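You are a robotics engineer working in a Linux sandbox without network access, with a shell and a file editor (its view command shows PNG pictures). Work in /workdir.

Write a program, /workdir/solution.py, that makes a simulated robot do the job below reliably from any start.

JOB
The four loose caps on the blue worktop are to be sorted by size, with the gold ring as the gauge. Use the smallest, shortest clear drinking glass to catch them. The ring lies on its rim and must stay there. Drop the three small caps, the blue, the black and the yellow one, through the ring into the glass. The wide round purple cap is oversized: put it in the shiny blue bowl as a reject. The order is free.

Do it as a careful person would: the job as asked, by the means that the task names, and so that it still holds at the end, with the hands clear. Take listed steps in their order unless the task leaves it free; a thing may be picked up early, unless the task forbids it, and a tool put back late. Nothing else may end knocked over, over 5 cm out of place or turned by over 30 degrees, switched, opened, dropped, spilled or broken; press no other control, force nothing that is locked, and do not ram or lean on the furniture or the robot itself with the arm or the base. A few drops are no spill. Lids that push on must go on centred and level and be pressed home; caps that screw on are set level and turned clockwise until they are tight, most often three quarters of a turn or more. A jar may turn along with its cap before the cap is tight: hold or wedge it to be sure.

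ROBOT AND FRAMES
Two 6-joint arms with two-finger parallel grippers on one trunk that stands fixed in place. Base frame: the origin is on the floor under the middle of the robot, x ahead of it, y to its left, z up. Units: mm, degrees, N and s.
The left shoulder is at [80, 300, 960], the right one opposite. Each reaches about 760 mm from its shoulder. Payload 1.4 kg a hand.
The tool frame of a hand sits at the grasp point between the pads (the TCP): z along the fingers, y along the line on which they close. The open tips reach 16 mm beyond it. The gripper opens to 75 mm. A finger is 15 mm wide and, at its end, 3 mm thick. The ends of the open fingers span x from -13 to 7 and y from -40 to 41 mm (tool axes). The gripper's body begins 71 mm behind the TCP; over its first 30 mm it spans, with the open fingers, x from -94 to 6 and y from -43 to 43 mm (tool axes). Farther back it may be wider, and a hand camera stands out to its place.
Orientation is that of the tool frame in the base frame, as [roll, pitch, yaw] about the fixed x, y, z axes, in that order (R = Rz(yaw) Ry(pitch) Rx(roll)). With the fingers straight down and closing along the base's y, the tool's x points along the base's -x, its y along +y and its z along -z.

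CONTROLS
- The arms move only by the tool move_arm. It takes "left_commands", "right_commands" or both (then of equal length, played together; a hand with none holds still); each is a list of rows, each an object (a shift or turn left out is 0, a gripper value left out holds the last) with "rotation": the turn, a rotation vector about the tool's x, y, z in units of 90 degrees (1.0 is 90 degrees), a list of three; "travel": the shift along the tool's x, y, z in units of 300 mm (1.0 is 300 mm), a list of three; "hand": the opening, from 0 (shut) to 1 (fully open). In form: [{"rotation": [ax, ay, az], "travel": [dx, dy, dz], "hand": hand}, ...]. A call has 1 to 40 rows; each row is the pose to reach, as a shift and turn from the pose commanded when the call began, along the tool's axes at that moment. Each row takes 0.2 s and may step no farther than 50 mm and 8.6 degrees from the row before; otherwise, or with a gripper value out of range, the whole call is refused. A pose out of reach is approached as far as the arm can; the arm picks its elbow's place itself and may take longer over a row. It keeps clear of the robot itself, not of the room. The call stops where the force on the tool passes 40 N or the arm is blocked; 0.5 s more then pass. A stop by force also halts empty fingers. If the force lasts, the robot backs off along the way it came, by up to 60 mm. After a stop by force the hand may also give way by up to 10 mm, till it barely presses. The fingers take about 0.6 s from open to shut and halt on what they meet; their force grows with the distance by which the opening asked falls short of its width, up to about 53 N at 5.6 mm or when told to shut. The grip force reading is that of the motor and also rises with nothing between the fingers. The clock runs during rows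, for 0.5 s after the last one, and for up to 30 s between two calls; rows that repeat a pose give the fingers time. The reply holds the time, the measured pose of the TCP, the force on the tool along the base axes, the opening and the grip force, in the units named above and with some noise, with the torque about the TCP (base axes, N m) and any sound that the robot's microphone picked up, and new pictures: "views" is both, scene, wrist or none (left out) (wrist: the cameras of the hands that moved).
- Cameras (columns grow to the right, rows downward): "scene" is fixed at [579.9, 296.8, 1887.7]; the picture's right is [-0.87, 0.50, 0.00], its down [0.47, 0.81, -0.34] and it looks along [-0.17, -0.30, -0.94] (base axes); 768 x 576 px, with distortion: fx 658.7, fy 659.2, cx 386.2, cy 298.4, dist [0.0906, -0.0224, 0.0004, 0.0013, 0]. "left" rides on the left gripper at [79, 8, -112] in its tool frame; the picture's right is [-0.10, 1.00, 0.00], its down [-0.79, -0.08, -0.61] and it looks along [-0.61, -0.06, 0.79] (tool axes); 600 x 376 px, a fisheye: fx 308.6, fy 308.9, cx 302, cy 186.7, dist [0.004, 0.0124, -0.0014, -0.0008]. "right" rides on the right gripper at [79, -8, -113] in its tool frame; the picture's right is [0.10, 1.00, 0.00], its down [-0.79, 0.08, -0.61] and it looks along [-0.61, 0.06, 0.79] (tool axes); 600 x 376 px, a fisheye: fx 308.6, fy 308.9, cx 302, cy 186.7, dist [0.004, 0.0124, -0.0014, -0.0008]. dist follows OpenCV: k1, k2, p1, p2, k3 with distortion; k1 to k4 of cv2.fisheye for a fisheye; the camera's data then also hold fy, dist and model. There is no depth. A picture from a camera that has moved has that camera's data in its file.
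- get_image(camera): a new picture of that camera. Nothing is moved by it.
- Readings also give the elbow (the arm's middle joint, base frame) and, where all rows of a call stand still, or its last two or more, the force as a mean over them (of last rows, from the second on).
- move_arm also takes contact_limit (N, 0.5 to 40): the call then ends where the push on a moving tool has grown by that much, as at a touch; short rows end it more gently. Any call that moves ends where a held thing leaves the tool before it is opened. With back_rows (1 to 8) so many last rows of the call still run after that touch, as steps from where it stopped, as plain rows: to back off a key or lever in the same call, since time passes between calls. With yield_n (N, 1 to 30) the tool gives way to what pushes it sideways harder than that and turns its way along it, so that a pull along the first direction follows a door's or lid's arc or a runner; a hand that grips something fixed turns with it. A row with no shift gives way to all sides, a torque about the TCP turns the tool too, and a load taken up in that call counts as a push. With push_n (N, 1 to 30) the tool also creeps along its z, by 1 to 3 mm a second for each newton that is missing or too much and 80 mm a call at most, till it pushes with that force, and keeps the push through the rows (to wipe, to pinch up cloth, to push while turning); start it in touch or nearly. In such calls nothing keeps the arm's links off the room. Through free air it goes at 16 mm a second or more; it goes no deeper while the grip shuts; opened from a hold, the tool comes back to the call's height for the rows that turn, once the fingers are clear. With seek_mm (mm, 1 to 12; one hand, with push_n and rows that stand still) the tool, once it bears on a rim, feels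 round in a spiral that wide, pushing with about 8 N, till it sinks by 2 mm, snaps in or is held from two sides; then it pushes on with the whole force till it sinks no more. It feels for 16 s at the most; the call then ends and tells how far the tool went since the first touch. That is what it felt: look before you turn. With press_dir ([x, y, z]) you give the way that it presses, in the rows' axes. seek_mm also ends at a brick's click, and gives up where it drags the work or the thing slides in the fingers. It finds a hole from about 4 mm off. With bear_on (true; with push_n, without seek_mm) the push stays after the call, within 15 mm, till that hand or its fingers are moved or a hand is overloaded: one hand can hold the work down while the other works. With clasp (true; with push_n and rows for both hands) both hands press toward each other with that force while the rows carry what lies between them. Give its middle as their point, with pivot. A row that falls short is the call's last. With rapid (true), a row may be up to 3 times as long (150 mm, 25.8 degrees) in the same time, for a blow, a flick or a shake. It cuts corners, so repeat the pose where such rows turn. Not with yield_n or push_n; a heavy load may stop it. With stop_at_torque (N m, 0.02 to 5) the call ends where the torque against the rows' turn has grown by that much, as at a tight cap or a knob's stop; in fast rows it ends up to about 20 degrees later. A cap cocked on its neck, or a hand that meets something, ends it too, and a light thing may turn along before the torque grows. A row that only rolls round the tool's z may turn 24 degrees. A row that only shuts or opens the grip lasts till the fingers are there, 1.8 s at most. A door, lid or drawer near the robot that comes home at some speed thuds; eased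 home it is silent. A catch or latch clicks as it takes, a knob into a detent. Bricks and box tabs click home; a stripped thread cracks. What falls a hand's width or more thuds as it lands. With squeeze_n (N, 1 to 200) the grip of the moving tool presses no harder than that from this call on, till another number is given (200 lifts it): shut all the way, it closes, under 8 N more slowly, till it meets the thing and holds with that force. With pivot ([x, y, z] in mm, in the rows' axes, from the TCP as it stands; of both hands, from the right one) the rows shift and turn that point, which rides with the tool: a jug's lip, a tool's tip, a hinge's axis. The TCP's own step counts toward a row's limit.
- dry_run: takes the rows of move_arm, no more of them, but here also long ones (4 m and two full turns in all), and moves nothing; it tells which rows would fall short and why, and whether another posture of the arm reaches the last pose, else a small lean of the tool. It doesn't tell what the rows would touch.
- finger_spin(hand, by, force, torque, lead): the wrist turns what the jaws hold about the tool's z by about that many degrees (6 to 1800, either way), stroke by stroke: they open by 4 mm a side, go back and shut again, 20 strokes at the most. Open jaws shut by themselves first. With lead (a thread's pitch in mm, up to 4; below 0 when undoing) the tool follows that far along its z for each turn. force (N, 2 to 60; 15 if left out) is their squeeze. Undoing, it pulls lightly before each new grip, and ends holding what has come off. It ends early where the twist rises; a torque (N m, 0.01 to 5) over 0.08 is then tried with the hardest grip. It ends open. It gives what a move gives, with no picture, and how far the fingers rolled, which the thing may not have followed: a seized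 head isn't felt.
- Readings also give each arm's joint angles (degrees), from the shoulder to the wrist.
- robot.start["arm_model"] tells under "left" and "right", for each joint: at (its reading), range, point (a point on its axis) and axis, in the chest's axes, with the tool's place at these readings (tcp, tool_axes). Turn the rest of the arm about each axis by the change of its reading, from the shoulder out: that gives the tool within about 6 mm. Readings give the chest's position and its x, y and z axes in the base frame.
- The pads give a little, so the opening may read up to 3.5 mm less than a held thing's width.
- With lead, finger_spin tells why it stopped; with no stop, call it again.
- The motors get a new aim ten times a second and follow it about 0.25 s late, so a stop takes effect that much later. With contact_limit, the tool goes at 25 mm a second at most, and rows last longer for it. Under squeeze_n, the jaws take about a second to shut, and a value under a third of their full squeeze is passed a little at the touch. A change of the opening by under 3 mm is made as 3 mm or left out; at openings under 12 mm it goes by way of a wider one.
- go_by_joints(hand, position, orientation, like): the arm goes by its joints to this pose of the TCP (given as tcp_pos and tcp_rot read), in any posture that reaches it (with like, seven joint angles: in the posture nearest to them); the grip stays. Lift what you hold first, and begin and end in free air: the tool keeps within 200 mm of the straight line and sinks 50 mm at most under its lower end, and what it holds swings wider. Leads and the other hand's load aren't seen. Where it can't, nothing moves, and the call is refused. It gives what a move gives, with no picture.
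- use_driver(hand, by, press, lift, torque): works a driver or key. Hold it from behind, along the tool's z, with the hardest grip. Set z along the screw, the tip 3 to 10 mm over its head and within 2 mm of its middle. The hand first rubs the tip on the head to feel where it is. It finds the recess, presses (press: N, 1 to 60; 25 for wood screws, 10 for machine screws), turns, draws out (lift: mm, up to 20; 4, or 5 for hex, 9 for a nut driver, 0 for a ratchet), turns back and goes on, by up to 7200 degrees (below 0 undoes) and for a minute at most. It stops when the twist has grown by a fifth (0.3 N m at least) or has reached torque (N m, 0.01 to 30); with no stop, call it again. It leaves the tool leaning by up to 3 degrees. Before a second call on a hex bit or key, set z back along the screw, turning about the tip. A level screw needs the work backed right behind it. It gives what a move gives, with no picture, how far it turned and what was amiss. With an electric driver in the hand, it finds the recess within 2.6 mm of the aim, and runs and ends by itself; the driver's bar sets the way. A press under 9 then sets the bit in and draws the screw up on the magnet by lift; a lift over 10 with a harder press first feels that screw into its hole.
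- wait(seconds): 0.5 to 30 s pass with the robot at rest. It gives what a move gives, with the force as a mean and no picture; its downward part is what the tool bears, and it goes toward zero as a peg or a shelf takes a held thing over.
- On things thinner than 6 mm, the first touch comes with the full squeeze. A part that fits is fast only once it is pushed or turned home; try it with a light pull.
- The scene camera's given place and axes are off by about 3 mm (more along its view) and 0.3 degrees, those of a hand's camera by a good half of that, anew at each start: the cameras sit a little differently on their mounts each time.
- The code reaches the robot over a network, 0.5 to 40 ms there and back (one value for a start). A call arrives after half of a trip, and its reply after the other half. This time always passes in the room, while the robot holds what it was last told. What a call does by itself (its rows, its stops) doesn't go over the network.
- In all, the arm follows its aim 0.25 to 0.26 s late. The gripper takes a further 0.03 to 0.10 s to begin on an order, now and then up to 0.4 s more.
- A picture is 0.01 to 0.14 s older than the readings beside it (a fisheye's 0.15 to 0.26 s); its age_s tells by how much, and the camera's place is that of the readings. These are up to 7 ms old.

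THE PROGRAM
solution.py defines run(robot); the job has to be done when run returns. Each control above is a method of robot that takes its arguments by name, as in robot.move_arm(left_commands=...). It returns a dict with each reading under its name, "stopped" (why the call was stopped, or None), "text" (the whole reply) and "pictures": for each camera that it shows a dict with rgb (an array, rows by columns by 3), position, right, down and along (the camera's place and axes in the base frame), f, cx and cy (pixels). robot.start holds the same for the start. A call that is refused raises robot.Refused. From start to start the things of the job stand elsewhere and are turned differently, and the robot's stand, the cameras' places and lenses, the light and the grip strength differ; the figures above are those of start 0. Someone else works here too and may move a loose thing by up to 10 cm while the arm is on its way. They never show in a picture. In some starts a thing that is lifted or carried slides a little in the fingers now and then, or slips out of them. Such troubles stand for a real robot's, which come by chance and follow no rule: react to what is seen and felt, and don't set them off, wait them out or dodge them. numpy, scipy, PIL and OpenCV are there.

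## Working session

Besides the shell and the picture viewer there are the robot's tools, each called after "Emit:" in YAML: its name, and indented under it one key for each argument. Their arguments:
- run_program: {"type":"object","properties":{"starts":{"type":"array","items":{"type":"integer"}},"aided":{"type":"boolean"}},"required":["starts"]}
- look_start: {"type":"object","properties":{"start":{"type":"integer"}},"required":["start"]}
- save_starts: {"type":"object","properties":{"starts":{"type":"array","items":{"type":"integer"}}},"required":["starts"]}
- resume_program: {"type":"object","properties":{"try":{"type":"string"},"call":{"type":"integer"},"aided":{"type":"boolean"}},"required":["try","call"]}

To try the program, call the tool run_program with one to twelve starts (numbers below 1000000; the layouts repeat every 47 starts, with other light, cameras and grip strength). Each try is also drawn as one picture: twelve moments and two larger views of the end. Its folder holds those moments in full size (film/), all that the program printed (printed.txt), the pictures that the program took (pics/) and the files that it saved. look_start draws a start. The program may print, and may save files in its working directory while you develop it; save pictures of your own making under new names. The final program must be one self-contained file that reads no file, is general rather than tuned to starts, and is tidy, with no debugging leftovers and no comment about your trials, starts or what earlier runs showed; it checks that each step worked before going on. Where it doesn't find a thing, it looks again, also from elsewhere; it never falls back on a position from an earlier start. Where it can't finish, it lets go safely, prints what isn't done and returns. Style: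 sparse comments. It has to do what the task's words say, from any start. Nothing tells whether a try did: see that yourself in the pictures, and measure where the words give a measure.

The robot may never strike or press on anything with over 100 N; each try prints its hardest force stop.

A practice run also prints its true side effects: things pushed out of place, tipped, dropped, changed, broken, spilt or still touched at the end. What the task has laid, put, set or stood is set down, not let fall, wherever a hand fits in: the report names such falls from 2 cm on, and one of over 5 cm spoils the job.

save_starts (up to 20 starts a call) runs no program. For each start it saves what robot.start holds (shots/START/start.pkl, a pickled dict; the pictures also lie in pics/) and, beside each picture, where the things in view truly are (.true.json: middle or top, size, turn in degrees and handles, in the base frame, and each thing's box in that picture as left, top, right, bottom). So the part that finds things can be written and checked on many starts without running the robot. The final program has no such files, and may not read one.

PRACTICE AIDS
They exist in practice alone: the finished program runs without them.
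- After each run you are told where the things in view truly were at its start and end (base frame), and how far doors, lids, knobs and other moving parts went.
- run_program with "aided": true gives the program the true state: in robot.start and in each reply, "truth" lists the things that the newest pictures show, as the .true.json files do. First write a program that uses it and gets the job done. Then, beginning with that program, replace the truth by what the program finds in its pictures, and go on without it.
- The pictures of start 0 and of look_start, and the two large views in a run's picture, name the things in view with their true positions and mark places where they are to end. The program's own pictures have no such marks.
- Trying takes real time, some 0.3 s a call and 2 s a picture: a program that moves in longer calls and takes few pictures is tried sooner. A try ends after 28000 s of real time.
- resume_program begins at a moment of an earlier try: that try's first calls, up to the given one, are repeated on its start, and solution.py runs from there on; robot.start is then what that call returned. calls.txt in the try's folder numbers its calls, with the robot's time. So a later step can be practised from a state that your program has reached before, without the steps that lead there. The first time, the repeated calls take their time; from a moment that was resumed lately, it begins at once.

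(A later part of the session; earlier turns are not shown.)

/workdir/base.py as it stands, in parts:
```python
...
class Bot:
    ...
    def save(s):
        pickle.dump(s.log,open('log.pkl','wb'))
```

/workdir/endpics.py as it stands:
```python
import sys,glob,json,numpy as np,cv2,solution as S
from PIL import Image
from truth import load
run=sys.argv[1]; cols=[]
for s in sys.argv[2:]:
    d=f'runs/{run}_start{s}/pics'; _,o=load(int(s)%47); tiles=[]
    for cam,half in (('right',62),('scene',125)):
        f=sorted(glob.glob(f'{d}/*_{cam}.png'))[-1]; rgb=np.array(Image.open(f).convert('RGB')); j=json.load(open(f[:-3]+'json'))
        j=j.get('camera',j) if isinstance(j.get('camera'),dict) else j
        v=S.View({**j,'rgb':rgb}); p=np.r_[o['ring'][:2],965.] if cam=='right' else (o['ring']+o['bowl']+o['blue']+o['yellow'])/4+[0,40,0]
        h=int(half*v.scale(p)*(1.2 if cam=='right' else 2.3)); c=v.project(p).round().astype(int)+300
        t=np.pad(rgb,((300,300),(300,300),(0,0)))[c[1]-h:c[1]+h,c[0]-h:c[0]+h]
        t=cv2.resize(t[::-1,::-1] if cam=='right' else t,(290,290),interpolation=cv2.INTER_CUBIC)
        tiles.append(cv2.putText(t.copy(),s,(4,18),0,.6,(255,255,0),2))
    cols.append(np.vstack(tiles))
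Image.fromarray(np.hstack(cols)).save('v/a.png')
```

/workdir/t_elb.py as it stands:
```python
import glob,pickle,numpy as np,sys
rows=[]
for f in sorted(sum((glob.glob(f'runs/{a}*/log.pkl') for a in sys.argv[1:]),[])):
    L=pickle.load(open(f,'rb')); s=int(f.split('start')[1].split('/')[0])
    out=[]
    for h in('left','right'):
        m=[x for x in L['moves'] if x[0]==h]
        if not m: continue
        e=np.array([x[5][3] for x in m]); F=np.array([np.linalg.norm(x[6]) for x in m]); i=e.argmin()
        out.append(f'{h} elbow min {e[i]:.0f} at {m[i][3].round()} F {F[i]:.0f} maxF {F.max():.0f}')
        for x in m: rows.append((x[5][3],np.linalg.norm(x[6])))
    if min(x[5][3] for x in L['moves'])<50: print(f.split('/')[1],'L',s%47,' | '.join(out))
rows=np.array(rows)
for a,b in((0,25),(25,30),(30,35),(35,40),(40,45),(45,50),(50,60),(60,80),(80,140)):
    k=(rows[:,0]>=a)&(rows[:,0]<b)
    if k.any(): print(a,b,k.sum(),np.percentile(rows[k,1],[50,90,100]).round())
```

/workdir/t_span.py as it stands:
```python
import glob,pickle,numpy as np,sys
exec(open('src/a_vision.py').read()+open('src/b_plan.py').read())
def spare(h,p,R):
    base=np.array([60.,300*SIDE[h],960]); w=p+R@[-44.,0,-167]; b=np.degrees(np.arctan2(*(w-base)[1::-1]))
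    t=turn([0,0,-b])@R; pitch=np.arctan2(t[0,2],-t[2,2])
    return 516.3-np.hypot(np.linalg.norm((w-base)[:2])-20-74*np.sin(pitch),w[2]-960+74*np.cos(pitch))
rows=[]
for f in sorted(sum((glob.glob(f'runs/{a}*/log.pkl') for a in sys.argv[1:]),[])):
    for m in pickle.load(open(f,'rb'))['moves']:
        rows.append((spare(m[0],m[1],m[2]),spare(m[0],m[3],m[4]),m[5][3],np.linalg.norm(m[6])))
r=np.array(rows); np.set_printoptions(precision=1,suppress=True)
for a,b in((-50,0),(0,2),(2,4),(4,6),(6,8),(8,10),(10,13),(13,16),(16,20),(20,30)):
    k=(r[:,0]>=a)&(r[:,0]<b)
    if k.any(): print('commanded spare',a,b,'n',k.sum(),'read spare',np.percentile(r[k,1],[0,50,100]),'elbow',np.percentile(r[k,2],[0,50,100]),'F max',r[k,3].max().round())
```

Emit:
run_program:
  starts: [14103,14104,14113,14114,14119,14123,14125,14126,14130,14135]

```text
start 14103: the program ran to its end; ended at 187 s after 105 calls; force stops 0; side effects: none; picture: runs/032_start14103/film.png
truly, at the start (base frame, mm): lid middle [640.0, -190.0, 923.0], turned -180.0 degrees; glass top [541.0, -80.0, 921.0], turned -30.0 degrees; lid middle [560.0, -200.0, 923.0], turned -180.0 degrees; lid middle [590.0, -270.0, 923.0], turned -180.0 degrees; lid middle [550.0, 40.0, 934.0], turned -180.0 degrees; breakfast bowl top [688.0, 72.0, 920.0], turned 167.0 degrees; jar ring middle [541.0, -80.0, 1012.0], turned -30.0 degrees; drinking glass middle [541.0, -80.0, 959.0], turned -30.0 degrees; tall tumbler middle [650.0, -400.0, 994.0], turned -180.0 degrees; blue leaflet middle [680.0, 378.0, 914.0], its own corners [[850.0, 441.0, 914.0], [510.0, 440.0, 914.0], [510.0, 316.0, 914.0], [850.0, 316.0, 914.0]], 100% lying open; jar gripper middle [620.0, -502.0, 927.0], turned -120.0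 degrees; stapler arm middle [736.0, 375.0, 957.0], turned to -0.0 degrees (shut 0.0, open 6.0); cereal bowl middle [688.0, 72.0, 942.0], turned 167.0 degrees; stapler middle [750.0, 375.0, 935.0], turned -90.0 degrees; wide drawer middle [711.0, -119.0, 761.0], slid to 0.0 (shut 0.0, open 354.0); cross screwdriver middle [550.0, -660.0, 929.0], turned -96.0 degrees
truly, at the end (base frame, mm): lid middle [540.0, -82.0, 948.0], turned -166.0 degrees; glass top [541.0, -80.0, 921.0], turned -30.0 degrees; lid middle [545.0, -82.0, 966.0], turned -166.0 degrees; lid middle [689.0, 69.0, 940.0], turned -172.0 degrees; breakfast bowl top [687.0, 72.0, 920.0], turned 168.0 degrees; jar ring middle [541.0, -80.0, 1012.0], turned -30.0 degrees; tall tumbler middle [650.0, -400.0, 994.0], turned -180.0 degrees; drinking glass middle [541.0, -80.0, 959.0], turned -30.0 degrees; jar gripper middle [620.0, -502.0, 927.0], turned -120.0 degrees; blue leaflet middle [680.0, 378.0, 914.0], its own corners [[850.0, 441.0, 914.0], [510.0, 440.0, 914.0], [510.0, 316.0, 914.0], [850.0, 316.0, 914.0]], 100% lying open; cross screwdriver middle [550.0, -660.0, 929.0], turned -96.0 degrees
truly, parts that move: stapler arm turns from 0 (shut) to 6 (open) degrees: -0 at the start, -0 to -0 on the way, -0 at the end; wide drawer slides from 0 (shut) to 354 (open) mm: 0 at the start, 0 to 0 on the way, 0 at the end; narrow drawer slides from 0 (shut) to 354 (open) mm: 0 at the start, 0 to 0 on the way, 0 at the end; coffee maker pod lid turns from 0 (shut) to 95 (open) degrees: -0 at the start, -0 to -0 on the way, -0 at the end; coffee maker filter lid turns from 0 (shut) to 95 (open) degrees: -0 at the start, -0 to -0 on the way, -0 at the end; air fryer heat dial turns from 0 (shut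) to 270 (open) degrees: 0 at the start, 0 to 0 on the way, 0 at the end
All four caps are sorted.

start 14104: the program ran to its end; ended at 190 s after 108 calls; force stops 0; side effects: none; picture: runs/032_start14104/film.png
truly, at the start (base frame, mm): lid middle [640.0, -140.0, 923.0], turned -180.0 degrees; glass top [540.0, 1.0, 921.0], turned 170.0 degrees; lid middle [560.0, -150.0, 923.0], turned -180.0 degrees; lid middle [590.0, -220.0, 923.0], turned -180.0 degrees; lid middle [550.0, 90.0, 934.0], turned -180.0 degrees; breakfast bowl top [714.0, 108.0, 920.0], turned 74.0 degrees; jar ring middle [540.0, 1.0, 1012.0], turned 170.0 degrees; jar gripper middle [620.0, -452.0, 927.0], turned -120.0 degrees; tall tumbler middle [650.0, -350.0, 994.0], turned -180.0 degrees; blue leaflet middle [680.0, 428.0, 914.0], its own corners [[850.0, 491.0, 914.0], [510.0, 490.0, 914.0], [510.0, 366.0, 914.0], [850.0, 366.0, 914.0]], 100% lying open; drinking glass middle [540.0, 1.0, 959.0], turned 170.0 degrees; cross screwdriver middle [550.0, -610.0, 929.0], turned -96.0 degrees; stapler arm middle [736.0, 425.0, 957.0], turned to -0.0 degrees (shut 0.0, open 6.0); cereal bowl middle [714.0, 108.0, 942.0], turned 74.0 degrees; narrow drawer middle [713.0, -461.0, 764.0], slid to 0.0 (shut 0.0, open 354.0); snack box middle [780.0, -342.0, 934.0], turned 180.0 degrees
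truly, at the end (base frame, mm): lid middle [544.0, 2.0, 948.0], turned -163.0 degrees; glass top [540.0, 1.0, 921.0], turned 170.0 degrees; lid middle [547.0, 4.0, 966.0], turned -163.0 degrees; lid middle [540.0, 1.0, 930.0], turned -156.0 degrees; lid middle [714.0, 110.0, 940.0], turned -153.0 degrees; breakfast bowl top [713.0, 110.0, 920.0], turned 71.0 degrees; jar ring middle [540.0, 1.0, 1012.0], turned 170.0 degrees; tall tumbler middle [650.0, -350.0, 994.0], turned -180.0 degrees; jar gripper middle [620.0, -452.0, 927.0], turned -120.0 degrees; cross screwdriver middle [550.0, -610.0, 929.0], turned -96.0 degrees; drinking glass middle [540.0, 1.0, 959.0], turned 170.0 degrees; blue leaflet middle [680.0, 428.0, 914.0], its own corners [[850.0, 491.0, 914.0], [510.0, 490.0, 914.0], [510.0, 366.0, 914.0], [850.0, 366.0, 914.0]], 100% lying open
truly, parts that move: stapler arm turns from 0 (shut) to 6 (open) degrees: -0 at the start, -0 to -0 on the way, -0 at the end; narrow drawer slides from 0 (shut) to 354 (open) mm: 0 at the start, 0 to 0 on the way, 0 at the end; wide drawer slides from 0 (shut) to 354 (open) mm: 0 at the start, 0 to 0 on the way, 0 at the end; coffee maker pod lid turns from 0 (shut) to 95 (open) degrees: -0 at the start, -0 to -0 on the way, -0 at the end; coffee maker filter lid turns from 0 (shut) to 95 (open) degrees: -0 at the start, -0 to -0 on the way, -0 at the end; air fryer heat dial turns from 0 (shut) to 270 (open) degrees: 0 at the start, 0 to 0 on the way, 0 at the end
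All four caps are sorted.

start 14113: the program ran to its end; ended at 184 s after 101 calls; force stops 0; side effects: none; picture: runs/032_start14113/film.png
truly, at the start (base frame, mm): lid middle [640.0, -140.0, 923.0], turned -180.0 degrees; glass top [524.0, -25.0, 921.0], turned -148.0 degrees; lid middle [560.0, -150.0, 923.0], turned -180.0 degrees; lid middle [590.0, -220.0, 923.0], turned -180.0 degrees; lid middle [550.0, 90.0, 934.0], turned -180.0 degrees; breakfast bowl top [698.0, 120.0, 920.0], turned 88.0 degrees; jar ring middle [524.0, -25.0, 1012.0], turned -148.0 degrees; jar gripper middle [620.0, -452.0, 927.0], turned -120.0 degrees; tall tumbler middle [650.0, -350.0, 994.0], turned -180.0 degrees; blue leaflet middle [680.0, 428.0, 914.0], its own corners [[850.0, 491.0, 914.0], [510.0, 490.0, 914.0], [510.0, 366.0, 914.0], [850.0, 366.0, 914.0]], 100% lying open; drinking glass middle [524.0, -25.0, 959.0], turned -148.0 degrees; cross screwdriver middle [550.0, -610.0, 929.0], turned -96.0 degrees; cereal bowl middle [698.0, 120.0, 942.0], turned 88.0 degrees; stapler arm middle [736.0, 425.0, 957.0], turned to -0.0 degrees (shut 0.0, open 6.0); narrow drawer middle [713.0, -461.0, 764.0], slid to 0.0 (shut 0.0, open 354.0); snack box middle [780.0, -342.0, 934.0], turned 180.0 degrees
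truly, at the end (base frame, mm): lid middle [524.0, -26.0, 948.0], turned -165.0 degrees; glass top [524.0, -25.0, 921.0], turned -148.0 degrees; lid middle [524.0, -25.0, 966.0], turned -166.0 degrees; lid middle [525.0, -25.0, 930.0], turned -158.0 degrees; lid middle [696.0, 122.0, 940.0], turned -172.0 degrees; breakfast bowl top [698.0, 120.0, 920.0], turned 88.0 degrees; jar ring middle [524.0, -25.0, 1012.0], turned -148.0 degrees; tall tumbler middle [650.0, -350.0, 994.0], turned -180.0 degrees; jar gripper middle [620.0, -452.0, 927.0], turned -120.0 degrees; cross screwdriver middle [550.0, -610.0, 929.0], turned -96.0 degrees; drinking glass middle [524.0, -25.0, 959.0], turned -148.0 degrees; blue leaflet middle [680.0, 428.0, 914.0], its own corners [[850.0, 491.0, 914.0], [510.0, 490.0, 914.0], [510.0, 366.0, 914.0], [850.0, 366.0, 914.0]], 100% lying open
truly, parts that move: stapler arm turns from 0 (shut) to 6 (open) degrees: -0 at the start, -0 to -0 on the way, -0 at the end; narrow drawer slides from 0 (shut) to 354 (open) mm: 0 at the start, 0 to 0 on the way, 0 at the end; wide drawer slides from 0 (shut) to 354 (open) mm: 0 at the start, 0 to 0 on the way, 0 at the end; coffee maker pod lid turns from 0 (shut) to 95 (open) degrees: -0 at the start, -0 to -0 on the way, -0 at the end; coffee maker filter lid turns from 0 (shut) to 95 (open) degrees: -0 at the start, -0 to -0 on the way, -0 at the end; air fryer heat dial turns from 0 (shut) to 270 (open) degrees: 0 at the start, 0 to 0 on the way, 0 at the end
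All four caps are sorted.

start 14114: the program ran to its end; ended at 182 s after 104 calls; force stops 0; side effects: none; picture: runs/032_start14114/film.png
truly, at the start (base frame, mm): lid middle [640.0, -140.0, 923.0], turned -180.0 degrees; glass top [596.0, -59.0, 921.0], turned 49.0 degrees; lid middle [560.0, -150.0, 923.0], turned -180.0 degrees; lid middle [590.0, -220.0, 923.0], turned -180.0 degrees; lid middle [550.0, 90.0, 934.0], turned -180.0 degrees; breakfast bowl top [700.0, 139.0, 920.0], turned -177.0 degrees; jar ring middle [596.0, -59.0, 1012.0], turned 49.0 degrees; jar gripper middle [620.0, -452.0, 927.0], turned -120.0 degrees; tall tumbler middle [650.0, -350.0, 994.0], turned -180.0 degrees; blue leaflet middle [680.0, 428.0, 914.0], its own corners [[850.0, 491.0, 914.0], [510.0, 490.0, 914.0], [510.0, 366.0, 914.0], [850.0, 366.0, 914.0]], 100% lying open; drinking glass middle [596.0, -59.0, 959.0], turned 49.0 degrees; cross screwdriver middle [550.0, -610.0, 929.0], turned -96.0 degrees; cereal bowl middle [700.0, 139.0, 942.0], turned -177.0 degrees; stapler arm middle [736.0, 425.0, 957.0], turned to -0.0 degrees (shut 0.0, open 6.0); narrow drawer middle [713.0, -461.0, 764.0], slid to 0.0 (shut 0.0, open 354.0); snack box middle [780.0, -342.0, 934.0], turned 180.0 degrees
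truly, at the end (base frame, mm): lid middle [599.0, -58.0, 948.0], turned 157.0 degrees; glass top [596.0, -59.0, 921.0], turned 49.0 degrees; lid middle [603.0, -55.0, 966.0], turned -171.0 degrees; lid middle [602.0, -58.0, 930.0], turned -164.0 degrees; lid middle [699.0, 142.0, 940.0], turned -170.0 degrees; breakfast bowl top [700.0, 139.0, 920.0], turned -177.0 degrees; jar ring middle [596.0, -59.0, 1012.0], turned 49.0 degrees; tall tumbler middle [650.0, -350.0, 994.0], turned -180.0 degrees; jar gripper middle [620.0, -452.0, 927.0], turned -120.0 degrees; cross screwdriver middle [550.0, -610.0, 929.0], turned -96.0 degrees; drinking glass middle [596.0, -59.0, 959.0], turned 49.0 degrees; blue leaflet middle [680.0, 428.0, 914.0], its own corners [[850.0, 491.0, 914.0], [510.0, 490.0, 914.0], [510.0, 366.0, 914.0], [850.0, 366.0, 914.0]], 100% lying open
truly, parts that move: stapler arm turns from 0 (shut) to 6 (open) degrees: -0 at the start, -0 to -0 on the way, -0 at the end; narrow drawer slides from 0 (shut) to 354 (open) mm: 0 at the start, 0 to 0 on the way, 0 at the end; wide drawer slides from 0 (shut) to 354 (open) mm: 0 at the start, 0 to 0 on the way, 0 at the end; coffee maker pod lid turns from 0 (shut) to 95 (open) degrees: -0 at the start, -0 to -0 on the way, -0 at the end; coffee maker filter lid turns from 0 (shut) to 95 (open) degrees: -0 at the start, -0 to -0 on the way, -0 at the end; air fryer heat dial turns from 0 (shut) to 270 (open) degrees: 0 at the start, 0 to 0 on the way, 0 at the end
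All four caps are sorted.

start 14119: the program ran to its end; ended at 181 s after 106 calls; force stops 0; side effects: none; picture: runs/032_start14119/film.png
truly, at the start (base frame, mm): lid middle [640.0, -140.0, 923.0], turned -180.0 degrees; glass top [637.0, -58.0, 921.0], turned -146.0 degrees; lid middle [560.0, -150.0, 923.0], turned -180.0 degrees; lid middle [590.0, -220.0, 923.0], turned -180.0 degrees; lid middle [550.0, 90.0, 934.0], turned -180.0 degrees; breakfast bowl top [706.0, 143.0, 920.0], turned -31.0 degrees; jar ring middle [637.0, -58.0, 1012.0], turned -146.0 degrees; jar gripper middle [620.0, -452.0, 927.0], turned -120.0 degrees; tall tumbler middle [650.0, -350.0, 994.0], turned -180.0 degrees; blue leaflet middle [680.0, 428.0, 914.0], its own corners [[850.0, 491.0, 914.0], [510.0, 490.0, 914.0], [510.0, 366.0, 914.0], [850.0, 366.0, 914.0]], 100% lying open; cross screwdriver middle [550.0, -610.0, 929.0], turned -96.0 degrees; drinking glass middle [637.0, -58.0, 959.0], turned -146.0 degrees; cereal bowl middle [706.0, 143.0, 942.0], turned -31.0 degrees; stapler arm middle [736.0, 425.0, 957.0], turned to -0.0 degrees (shut 0.0, open 6.0); narrow drawer middle [713.0, -461.0, 764.0], slid to 0.0 (shut 0.0, open 354.0); snack box middle [780.0, -342.0, 934.0], turned 180.0 degrees
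truly, at the end (base frame, mm): lid middle [639.0, -70.0, 948.0], turned 162.0 degrees; glass top [637.0, -58.0, 921.0], turned -146.0 degrees; lid middle [637.0, -43.0, 953.0], turned 176.0 degrees; lid middle [641.0, -54.0, 930.0], turned -163.0 degrees; lid middle [706.0, 143.0, 940.0], turned -170.0 degrees; breakfast bowl top [706.0, 143.0, 920.0], turned -31.0 degrees; jar ring middle [637.0, -58.0, 1012.0], turned -146.0 degrees; tall tumbler middle [650.0, -350.0, 994.0], turned -180.0 degrees; jar gripper middle [620.0, -452.0, 927.0], turned -120.0 degrees; cross screwdriver middle [550.0, -610.0, 929.0], turned -96.0 degrees; blue leaflet middle [680.0, 428.0, 914.0], its own corners [[850.0, 491.0, 914.0], [510.0, 490.0, 914.0], [510.0, 366.0, 914.0], [850.0, 366.0, 914.0]], 100% lying open
truly, parts that move: stapler arm turns from 0 (shut) to 6 (open) degrees: -0 at the start, -0 to -0 on the way, -0 at the end; narrow drawer slides from 0 (shut) to 354 (open) mm: 0 at the start, 0 to 0 on the way, 0 at the end; wide drawer slides from 0 (shut) to 354 (open) mm: 0 at the start, 0 to 0 on the way, 0 at the end; coffee maker pod lid turns from 0 (shut) to 95 (open) degrees: -0 at the start, -0 to -0 on the way, -0 at the end; coffee maker filter lid turns from 0 (shut) to 95 (open) degrees: -0 at the start, -0 to -0 on the way, -0 at the end; air fryer heat dial turns from 0 (shut) to 270 (open) degrees: 0 at the start, 0 to 0 on the way, 0 at the end
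All four caps are sorted.

start 14123: the program ran to its end; ended at 179 s after 107 calls; force stops 0; side effects: none; picture: runs/032_start14123/film.png
truly, at the start (base frame, mm): lid middle [640.0, -140.0, 923.0], turned -180.0 degrees; glass top [634.0, -56.0, 921.0], turned -28.0 degrees; lid middle [560.0, -150.0, 923.0], turned -180.0 degrees; lid middle [590.0, -220.0, 923.0], turned -180.0 degrees; lid middle [550.0, 90.0, 934.0], turned -180.0 degrees; breakfast bowl top [698.0, 122.0, 920.0], turned 63.0 degrees; jar ring middle [634.0, -56.0, 1012.0], turned -28.0 degrees; jar gripper middle [620.0, -452.0, 927.0], turned -120.0 degrees; tall tumbler middle [650.0, -350.0, 994.0], turned -180.0 degrees; blue leaflet middle [680.0, 428.0, 914.0], its own corners [[850.0, 491.0, 914.0], [510.0, 490.0, 914.0], [510.0, 366.0, 914.0], [850.0, 366.0, 914.0]], 100% lying open; cross screwdriver middle [550.0, -610.0, 929.0], turned -96.0 degrees; drinking glass middle [634.0, -56.0, 959.0], turned -28.0 degrees; cereal bowl middle [698.0, 122.0, 942.0], turned 63.0 degrees; stapler arm middle [736.0, 425.0, 957.0], turned to -0.0 degrees (shut 0.0, open 6.0); narrow drawer middle [713.0, -461.0, 764.0], slid to 0.0 (shut 0.0, open 354.0); snack box middle [780.0, -342.0, 934.0], turned 180.0 degrees
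truly, at the end (base frame, mm): lid middle [645.0, -52.0, 948.0], turned 172.0 degrees; glass top [634.0, -56.0, 921.0], turned -28.0 degrees; lid middle [619.0, -61.0, 952.0], turned 69.0 degrees; lid middle [639.0, -55.0, 930.0], turned -165.0 degrees; lid middle [699.0, 123.0, 940.0], turned -172.0 degrees; breakfast bowl top [698.0, 122.0, 920.0], turned 63.0 degrees; jar ring middle [634.0, -56.0, 1012.0], turned -28.0 degrees; tall tumbler middle [650.0, -350.0, 994.0], turned -180.0 degrees; jar gripper middle [620.0, -452.0, 927.0], turned -120.0 degrees; cross screwdriver middle [550.0, -610.0, 929.0], turned -96.0 degrees; blue leaflet middle [680.0, 428.0, 914.0], its own corners [[850.0, 491.0, 914.0], [510.0, 490.0, 914.0], [510.0, 366.0, 914.0], [850.0, 366.0, 914.0]], 100% lying open
truly, parts that move: stapler arm turns from 0 (shut) to 6 (open) degrees: -0 at the start, -0 to -0 on the way, -0 at the end; narrow drawer slides from 0 (shut) to 354 (open) mm: 0 at the start, 0 to 0 on the way, 0 at the end; wide drawer slides from 0 (shut) to 354 (open) mm: 0 at the start, 0 to 0 on the way, 0 at the end; coffee maker pod lid turns from 0 (shut) to 95 (open) degrees: -0 at the start, -0 to -0 on the way, -0 at the end; coffee maker filter lid turns from 0 (shut) to 95 (open) degrees: -0 at the start, -0 to -0 on the way, -0 at the end; air fryer heat dial turns from 0 (shut) to 270 (open) degrees: 0 at the start, 0 to 0 on the way, 0 at the end
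All four caps are sorted.

start 14125: the program ran to its end; ended at 184 s after 108 calls; force stops 0; side effects: none; picture: runs/032_start14125/film.png
truly, at the start (base frame, mm): lid middle [640.0, -90.0, 923.0], turned -180.0 degrees; glass top [603.0, -6.0, 921.0], turned 2.0 degrees; lid middle [560.0, -100.0, 923.0], turned -180.0 degrees; lid middle [590.0, -170.0, 923.0], turned -180.0 degrees; lid middle [550.0, 140.0, 934.0], turned -180.0 degrees; breakfast bowl top [706.0, 212.0, 920.0], turned -13.0 degrees; jar ring middle [603.0, -6.0, 1012.0], turned 2.0 degrees; jar gripper middle [620.0, -402.0, 927.0], turned -120.0 degrees; tall tumbler middle [650.0, -300.0, 994.0], turned -180.0 degrees; cross screwdriver middle [550.0, -560.0, 929.0], turned -96.0 degrees; cereal bowl middle [706.0, 212.0, 942.0], turned -13.0 degrees; blue leaflet middle [680.0, 478.0, 914.0], its own corners [[850.0, 541.0, 914.0], [510.0, 540.0, 914.0], [510.0, 416.0, 914.0], [850.0, 416.0, 914.0]], 100% lying open; narrow drawer middle [713.0, -411.0, 764.0], slid to 0.0 (shut 0.0, open 354.0); drinking glass middle [603.0, -6.0, 959.0], turned 2.0 degrees; stapler arm middle [736.0, 475.0, 957.0], turned to -0.0 degrees (shut 0.0, open 6.0); snack box middle [780.0, -292.0, 934.0], turned 180.0 degrees
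truly, at the end (base frame, mm): lid middle [602.0, -6.0, 948.0], turned 165.0 degrees; glass top [603.0, -6.0, 921.0], turned 2.0 degrees; lid middle [607.0, -6.0, 966.0], turned -174.0 degrees; lid middle [608.0, -2.0, 930.0], turned -166.0 degrees; lid middle [710.0, 208.0, 940.0], turned -174.0 degrees; breakfast bowl top [706.0, 212.0, 920.0], turned -13.0 degrees; jar ring middle [603.0, -6.0, 1012.0], turned 2.0 degrees; jar gripper middle [620.0, -402.0, 927.0], turned -120.0 degrees; tall tumbler middle [650.0, -300.0, 994.0], turned -180.0 degrees; cross screwdriver middle [550.0, -560.0, 929.0], turned -96.0 degrees; cereal bowl middle [706.0, 212.0, 942.0], turned -13.0 degrees; blue leaflet middle [680.0, 478.0, 914.0], its own corners [[850.0, 541.0, 914.0], [510.0, 540.0, 914.0], [510.0, 416.0, 914.0], [850.0, 416.0, 914.0]], 100% lying open
truly, parts that move: narrow drawer slides from 0 (shut) to 354 (open) mm: 0 at the start, 0 to 0 on the way, 0 at the end; stapler arm turns from 0 (shut) to 6 (open) degrees: -0 at the start, -0 to -0 on the way, -0 at the end; wide drawer slides from 0 (shut) to 354 (open) mm: 0 at the start, 0 to 0 on the way, 0 at the end; coffee maker pod lid turns from 0 (shut) to 95 (open) degrees: -0 at the start, -0 to -0 on the way, -0 at the end; coffee maker filter lid turns from 0 (shut) to 95 (open) degrees: -0 at the start, -0 to -0 on the way, -0 at the end; air fryer heat dial turns from 0 (shut) to 270 (open) degrees: 0 at the start, 0 to 0 on the way, 0 at the end; air fryer timer dial turns from 0 (shut) to 270 (open) degrees: 0 at the start, 0 to 0 on the way, 0 at the end
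All four caps are sorted.

start 14126: the program ran to its end; ended at 182 s after 105 calls; force stops 0; side effects: none; picture: runs/032_start14126/film.png
truly, at the start (base frame, mm): lid middle [690.0, -190.0, 923.0], turned -180.0 degrees; glass top [573.0, -57.0, 921.0], turned -174.0 degrees; lid middle [610.0, -200.0, 923.0], turned -180.0 degrees; lid middle [640.0, -270.0, 923.0], turned -180.0 degrees; lid middle [600.0, 40.0, 934.0], turned -180.0 degrees; breakfast bowl top [742.0, 133.0, 920.0], turned 82.0 degrees; jar ring middle [574.0, -57.0, 1012.0], turned -174.0 degrees; drinking glass middle [573.0, -57.0, 959.0], turned -174.0 degrees; tall tumbler middle [700.0, -400.0, 994.0], turned -180.0 degrees; jar gripper middle [670.0, -502.0, 927.0], turned -120.0 degrees; blue leaflet middle [730.0, 378.0, 914.0], its own corners [[900.0, 441.0, 914.0], [560.0, 440.0, 914.0], [560.0, 316.0, 914.0], [900.0, 316.0, 914.0]], 100% lying open; cereal bowl middle [742.0, 133.0, 942.0], turned 82.0 degrees; stapler arm middle [786.0, 375.0, 957.0], turned to -0.0 degrees (shut 0.0, open 6.0); cross screwdriver middle [600.0, -660.0, 929.0], turned -96.0 degrees; wide drawer middle [761.0, -119.0, 761.0], slid to 0.0 (shut 0.0, open 354.0); stapler middle [800.0, 375.0, 935.0], turned -90.0 degrees
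truly, at the end (base frame, mm): lid middle [585.0, -56.0, 948.0], turned -165.0 degrees; glass top [573.0, -57.0, 921.0], turned -174.0 degrees; lid middle [558.0, -60.0, 953.0], turned -50.0 degrees; lid middle [578.0, -58.0, 930.0], turned -158.0 degrees; lid middle [745.0, 133.0, 940.0], turned -168.0 degrees; breakfast bowl top [742.0, 133.0, 920.0], turned 82.0 degrees; jar ring middle [574.0, -57.0, 1012.0], turned -174.0 degrees; drinking glass middle [573.0, -57.0, 959.0], turned -174.0 degrees; tall tumbler middle [700.0, -400.0, 994.0], turned -180.0 degrees; jar gripper middle [670.0, -502.0, 927.0], turned -120.0 degrees
truly, parts that move: stapler arm turns from 0 (shut) to 6 (open) degrees: -0 at the start, -0 to -0 on the way, -0 at the end; wide drawer slides from 0 (shut) to 354 (open) mm: 0 at the start, 0 to 0 on the way, 0 at the end; narrow drawer slides from 0 (shut) to 354 (open) mm: 0 at the start, 0 to 0 on the way, 0 at the end; coffee maker pod lid turns from 0 (shut) to 95 (open) degrees: -0 at the start, -0 to -0 on the way, -0 at the end; air fryer heat dial turns from 0 (shut) to 270 (open) degrees: 0 at the start, 0 to 0 on the way, 0 at the end; coffee maker filter lid turns from 0 (shut) to 95 (open) degrees: -0 at the start, -0 to -0 on the way, -0 at the end
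All four caps are sorted.

start 14130: the program ran to its end; ended at 178 s after 106 calls; force stops 0; side effects: none; picture: runs/032_start14130/film.png
truly, at the start (base frame, mm): lid middle [690.0, -190.0, 923.0], turned -180.0 degrees; glass top [634.0, -99.0, 921.0], turned -102.0 degrees; lid middle [610.0, -200.0, 923.0], turned -180.0 degrees; lid middle [640.0, -270.0, 923.0], turned -180.0 degrees; lid middle [600.0, 40.0, 934.0], turned -180.0 degrees; breakfast bowl top [761.0, 97.0, 920.0], turned 69.0 degrees; jar ring middle [634.0, -99.0, 1012.0], turned -102.0 degrees; drinking glass middle [634.0, -99.0, 959.0], turned -102.0 degrees; tall tumbler middle [700.0, -400.0, 994.0], turned -180.0 degrees; jar gripper middle [670.0, -502.0, 927.0], turned -120.0 degrees; blue leaflet middle [730.0, 378.0, 914.0], its own corners [[900.0, 441.0, 914.0], [560.0, 440.0, 914.0], [560.0, 316.0, 914.0], [900.0, 316.0, 914.0]], 100% lying open; cross screwdriver middle [600.0, -660.0, 929.0], turned -96.0 degrees; stapler arm middle [786.0, 375.0, 957.0], turned to -0.0 degrees (shut 0.0, open 6.0); cereal bowl middle [761.0, 97.0, 942.0], turned 69.0 degrees; wide drawer middle [761.0, -119.0, 761.0], slid to 0.0 (shut 0.0, open 354.0); stapler middle [800.0, 375.0, 935.0], turned -90.0 degrees
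truly, at the end (base frame, mm): lid middle [639.0, -97.0, 948.0], turned 179.0 degrees; glass top [634.0, -99.0, 921.0], turned -102.0 degrees; lid middle [640.0, -95.0, 966.0], turned -171.0 degrees; lid middle [639.0, -98.0, 930.0], turned -164.0 degrees; lid middle [759.0, 99.0, 940.0], turned -169.0 degrees; breakfast bowl top [761.0, 97.0, 920.0], turned 69.0 degrees; jar ring middle [634.0, -99.0, 1012.0], turned -102.0 degrees; tall tumbler middle [700.0, -400.0, 994.0], turned -180.0 degrees; drinking glass middle [634.0, -99.0, 959.0], turned -102.0 degrees; jar gripper middle [670.0, -502.0, 927.0], turned -120.0 degrees
truly, parts that move: stapler arm turns from 0 (shut) to 6 (open) degrees: -0 at the start, -0 to -0 on the way, -0 at the end; wide drawer slides from 0 (shut) to 354 (open) mm: 0 at the start, 0 to 0 on the way, 0 at the end; narrow drawer slides from 0 (shut) to 354 (open) mm: 0 at the start, 0 to 0 on the way, 0 at the end; coffee maker pod lid turns from 0 (shut) to 95 (open) degrees: -0 at the start, -0 to -0 on the way, -0 at the end; air fryer heat dial turns from 0 (shut) to 270 (open) degrees: 0 at the start, 0 to 0 on the way, 0 at the end; coffee maker filter lid turns from 0 (shut) to 95 (open) degrees: -0 at the start, -0 to -0 on the way, -0 at the end
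All four caps are sorted.

start 14135: the program ran to its end; ended at 182 s after 102 calls; force stops 0; side effects: none; picture: runs/032_start14135/film.png
truly, at the start (base frame, mm): lid middle [640.0, -140.0, 923.0], turned -180.0 degrees; glass top [545.0, -55.0, 921.0], turned -114.0 degrees; lid middle [560.0, -150.0, 923.0], turned -180.0 degrees; lid middle [590.0, -220.0, 923.0], turned -180.0 degrees; lid middle [550.0, 90.0, 934.0], turned -180.0 degrees; breakfast bowl top [717.0, 139.0, 920.0], turned -156.0 degrees; jar ring middle [545.0, -55.0, 1012.0], turned -114.0 degrees; jar gripper middle [620.0, -452.0, 927.0], turned -120.0 degrees; tall tumbler middle [650.0, -350.0, 994.0], turned -180.0 degrees; drinking glass middle [545.0, -55.0, 959.0], turned -114.0 degrees; blue leaflet middle [680.0, 428.0, 914.0], its own corners [[850.0, 491.0, 914.0], [510.0, 490.0, 914.0], [510.0, 366.0, 914.0], [850.0, 366.0, 914.0]], 100% lying open; cross screwdriver middle [550.0, -610.0, 929.0], turned -96.0 degrees; cereal bowl middle [717.0, 139.0, 942.0], turned -156.0 degrees; stapler arm middle [736.0, 425.0, 957.0], turned to -0.0 degrees (shut 0.0, open 6.0); narrow drawer middle [713.0, -461.0, 764.0], slid to 0.0 (shut 0.0, open 354.0); snack box middle [780.0, -342.0, 934.0], turned 180.0 degrees
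truly, at the end (base frame, mm): lid middle [546.0, -54.0, 948.0], turned -169.0 degrees; glass top [545.0, -55.0, 921.0], turned -114.0 degrees; lid middle [543.0, -56.0, 966.0], turned -178.0 degrees; lid middle [719.0, 140.0, 940.0], turned -170.0 degrees; breakfast bowl top [717.0, 140.0, 920.0], turned -157.0 degrees; jar ring middle [545.0, -55.0, 1012.0], turned -114.0 degrees; tall tumbler middle [650.0, -350.0, 994.0], turned -180.0 degrees; jar gripper middle [620.0, -452.0, 927.0], turned -120.0 degrees; drinking glass middle [545.0, -55.0, 959.0], turned -114.0 degrees; cross screwdriver middle [550.0, -610.0, 929.0], turned -96.0 degrees; blue leaflet middle [680.0, 428.0, 914.0], its own corners [[850.0, 491.0, 914.0], [510.0, 490.0, 914.0], [510.0, 366.0, 914.0], [850.0, 366.0, 914.0]], 100% lying open
truly, parts that move: stapler arm turns from 0 (shut) to 6 (open) degrees: -0 at the start, -0 to -0 on the way, -0 at the end; narrow drawer slides from 0 (shut) to 354 (open) mm: 0 at the start, 0 to 0 on the way, 0 at the end; wide drawer slides from 0 (shut) to 354 (open) mm: 0 at the start, 0 to 0 on the way, 0 at the end; coffee maker pod lid turns from 0 (shut) to 95 (open) degrees: -0 at the start, -0 to -0 on the way, -0 at the end; coffee maker filter lid turns from 0 (shut) to 95 (open) degrees: -0 at the start, -0 to -0 on the way, -0 at the end; air fryer heat dial turns from 0 (shut) to 270 (open) degrees: 0 at the start, 0 to 0 on the way, 0 at the end; air fryer timer dial turns from 0 (shut) to 270 (open) degrees: 0 at the start, 0 to 0 on the way, 0 at the end
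All four caps are sorted.
```

```bash
cd /workdir && python3 t_elb.py 032; python3 t_span.py 032; python3 summ.py 032; grep -h "  plan" runs/032*/log.txt | awk 'NR%4==0'; python3 endpics.py 032 14103 14135 14119 14130; cp v/a.png v/b.png; python3 endpics.py 027 9422 9433 9407 9413; python3 -c "
from PIL import Image
a,b=Image.open('v/b.png'),Image.open('v/a.png'); W=Image.new('RGB',(a.width,a.height*2)); W.paste(a,(0,0)); W.paste(b,(0,a.height)); W.save('v/a.png')"
```

```text
032_start14103 L 3 left elbow min 33 at [ 638.   83. 1074.] F 2 maxF 7 | right elbow min 36 at [ 543.  -80. 1091.] F 7 maxF 8
032_start14104 L 4 left elbow min 36 at [ 542.  159. 1093.] F 5 maxF 8 | right elbow min 39 at [ 618. -148. 1055.] F 3 maxF 9
032_start14113 L 13 left elbow min 36 at [ 648.  133. 1086.] F 8 maxF 9 | right elbow min 41 at [ 618. -147. 1059.] F 10 maxF 10
032_start14114 L 14 left elbow min 37 at [ 653.  151. 1068.] F 4 maxF 10 | right elbow min 34 at [ 484. -115. 1090.] F 5 maxF 9
032_start14119 L 19 left elbow min 36 at [ 662.  158. 1051.] F 2 maxF 7 | right elbow min 35 at [ 600.  -78. 1067.] F 7 maxF 11
032_start14123 L 23 left elbow min 33 at [ 648.  134. 1079.] F 2 maxF 9 | right elbow min 36 at [ 606.  -67. 1085.] F 9 maxF 12
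032_start14125 L 25 left elbow min 36 at [ 660.  215. 1083.] F 4 maxF 9 | right elbow min 39 at [ 577.  -28. 1073.] F 9 maxF 9
032_start14126 L 26 left elbow min 35 at [ 462.  115. 1099.] F 8 maxF 17 | right elbow min 35 at [ 514. -218. 1106.] F 10 maxF 15
032_start14130 L 30 left elbow min 33 at [ 609.  142. 1075.] F 1 maxF 8 | right elbow min 33 at [ 515. -223. 1102.] F 8 maxF 13
032_start14135 L 35 left elbow min 35 at [ 670.  153. 1064.] F 10 maxF 10 | right elbow min 38 at [ 612. -145. 1085.] F 8 maxF 14
30 35 13 [ 5.  9. 10.]
35 40 55 [ 5.  9. 15.]
40 45 72 [ 4.  9. 17.]
45 50 119 [ 4.  8. 11.]
50 60 118 [ 5.  8. 14.]
60 80 115 [ 4.  7. 11.]
80 140 216 [3. 6. 7.]
commanded spare 8 10 n 42 read spare [ 7.1  9.8 13.1] elbow [32.7 35.8 39.5] F max 10.0
commanded spare 10 13 n 21 read spare [ 9.4 12.6 14.4] elbow [36.  39.  40.7] F max 15.0
commanded spare 13 16 n 28 read spare [13.1 14.7 18.4] elbow [39.4 41.  44.6] F max 12.0
commanded spare 16 20 n 62 read spare [15.3 18.4 21.4] elbow [41.3 44.4 46.8] F max 17.0
commanded spare 20 30 n 179 read spare [19.4 24.7 30.5] elbow [44.9 49.2 53.4] F max 14.0
032_start14104 p12 held blue [ 0.4  0.3 -3.1] s0.56
032_start14125 p12 held blue [0.2 0.1 3.1] s0.46
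032_start14126 p24w bowl moved [-2.  2.  0.]  s0.96
032_start14130 p18 held black [0.3 0.1 3.2] s0.59; p19 held black [0.5 0.2 3.1] s0.57
032_start14135 p4 held yellow [-1.3 -0.6 -3.3] s0.49; p5 held yellow [-1.5 -0.7 -3. ] s0.53
fit black [0.85 0.91 0.93] | fit blue [0.98 1.  1. ] | fit bowl [0.64 0.69 0.78] | fit purple [0.98 1.  1. ] | fit ring [0.68 0.89 0.99] | fit yellow [0.98 0.99 1. ] | held black [0.44 0.58 0.7 ] | held blue [0.33 0.52 0.64] | held purple [0.36 0.67 0.95] | held yellow [0.31 0.49 0.62] | inside black [0.68 1.42 1.62] | inside blue [0.85 0.94 1.08] | inside purple [0.68 0.9 1.05] | inside yellow [0.81 0.88 0.95] | n [ 106. 587. 1324.] | scene black [0.86 0.97 1. ] | scene blue [1. 1. 1.] | scene bowl [0.74 0.86 0.95] | scene purple [0.91 0.99 1. ] | scene ring [0.87 1.  1. ] | scene yellow [0.96 1.  1. ] | settle xy [0.1 0.87 2.28] | settle z [-6. -0.2 5.2] | wrist black [0.94 0.96 0.97] | wrist blue [1. 1. 1.] | wrist bowl [0.91 0.95 0.97] | wrist purple [1. 1. 1.] | wrist ring [0.73 0.9 0.98] | wrist yellow [0.99 1.  1. ]
  plan (55, 27, array([0. , 0. , 4.9]))
  plan (58, 21, array([0. , 0. , 6.8]))
  plan (52, 25, array([0. , 0. , 0.3]))
  plan (55, 29, array([0. , 0. , 4.9]))
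  plan (57, 22, array([0. , 0. , 5.7]))
  plan (53, 27, array([0. , 0. , 6.2]))
  plan (52, 30, array([0. , 0. , 2.9]))
  plan (65, 28, array([ 0. ,  0. , 16.6]))
  plan (67, 10, array([-13.5,   3.8,  23.2]))
  plan (58, 19, array([0. , 0. , 6.8]))
```

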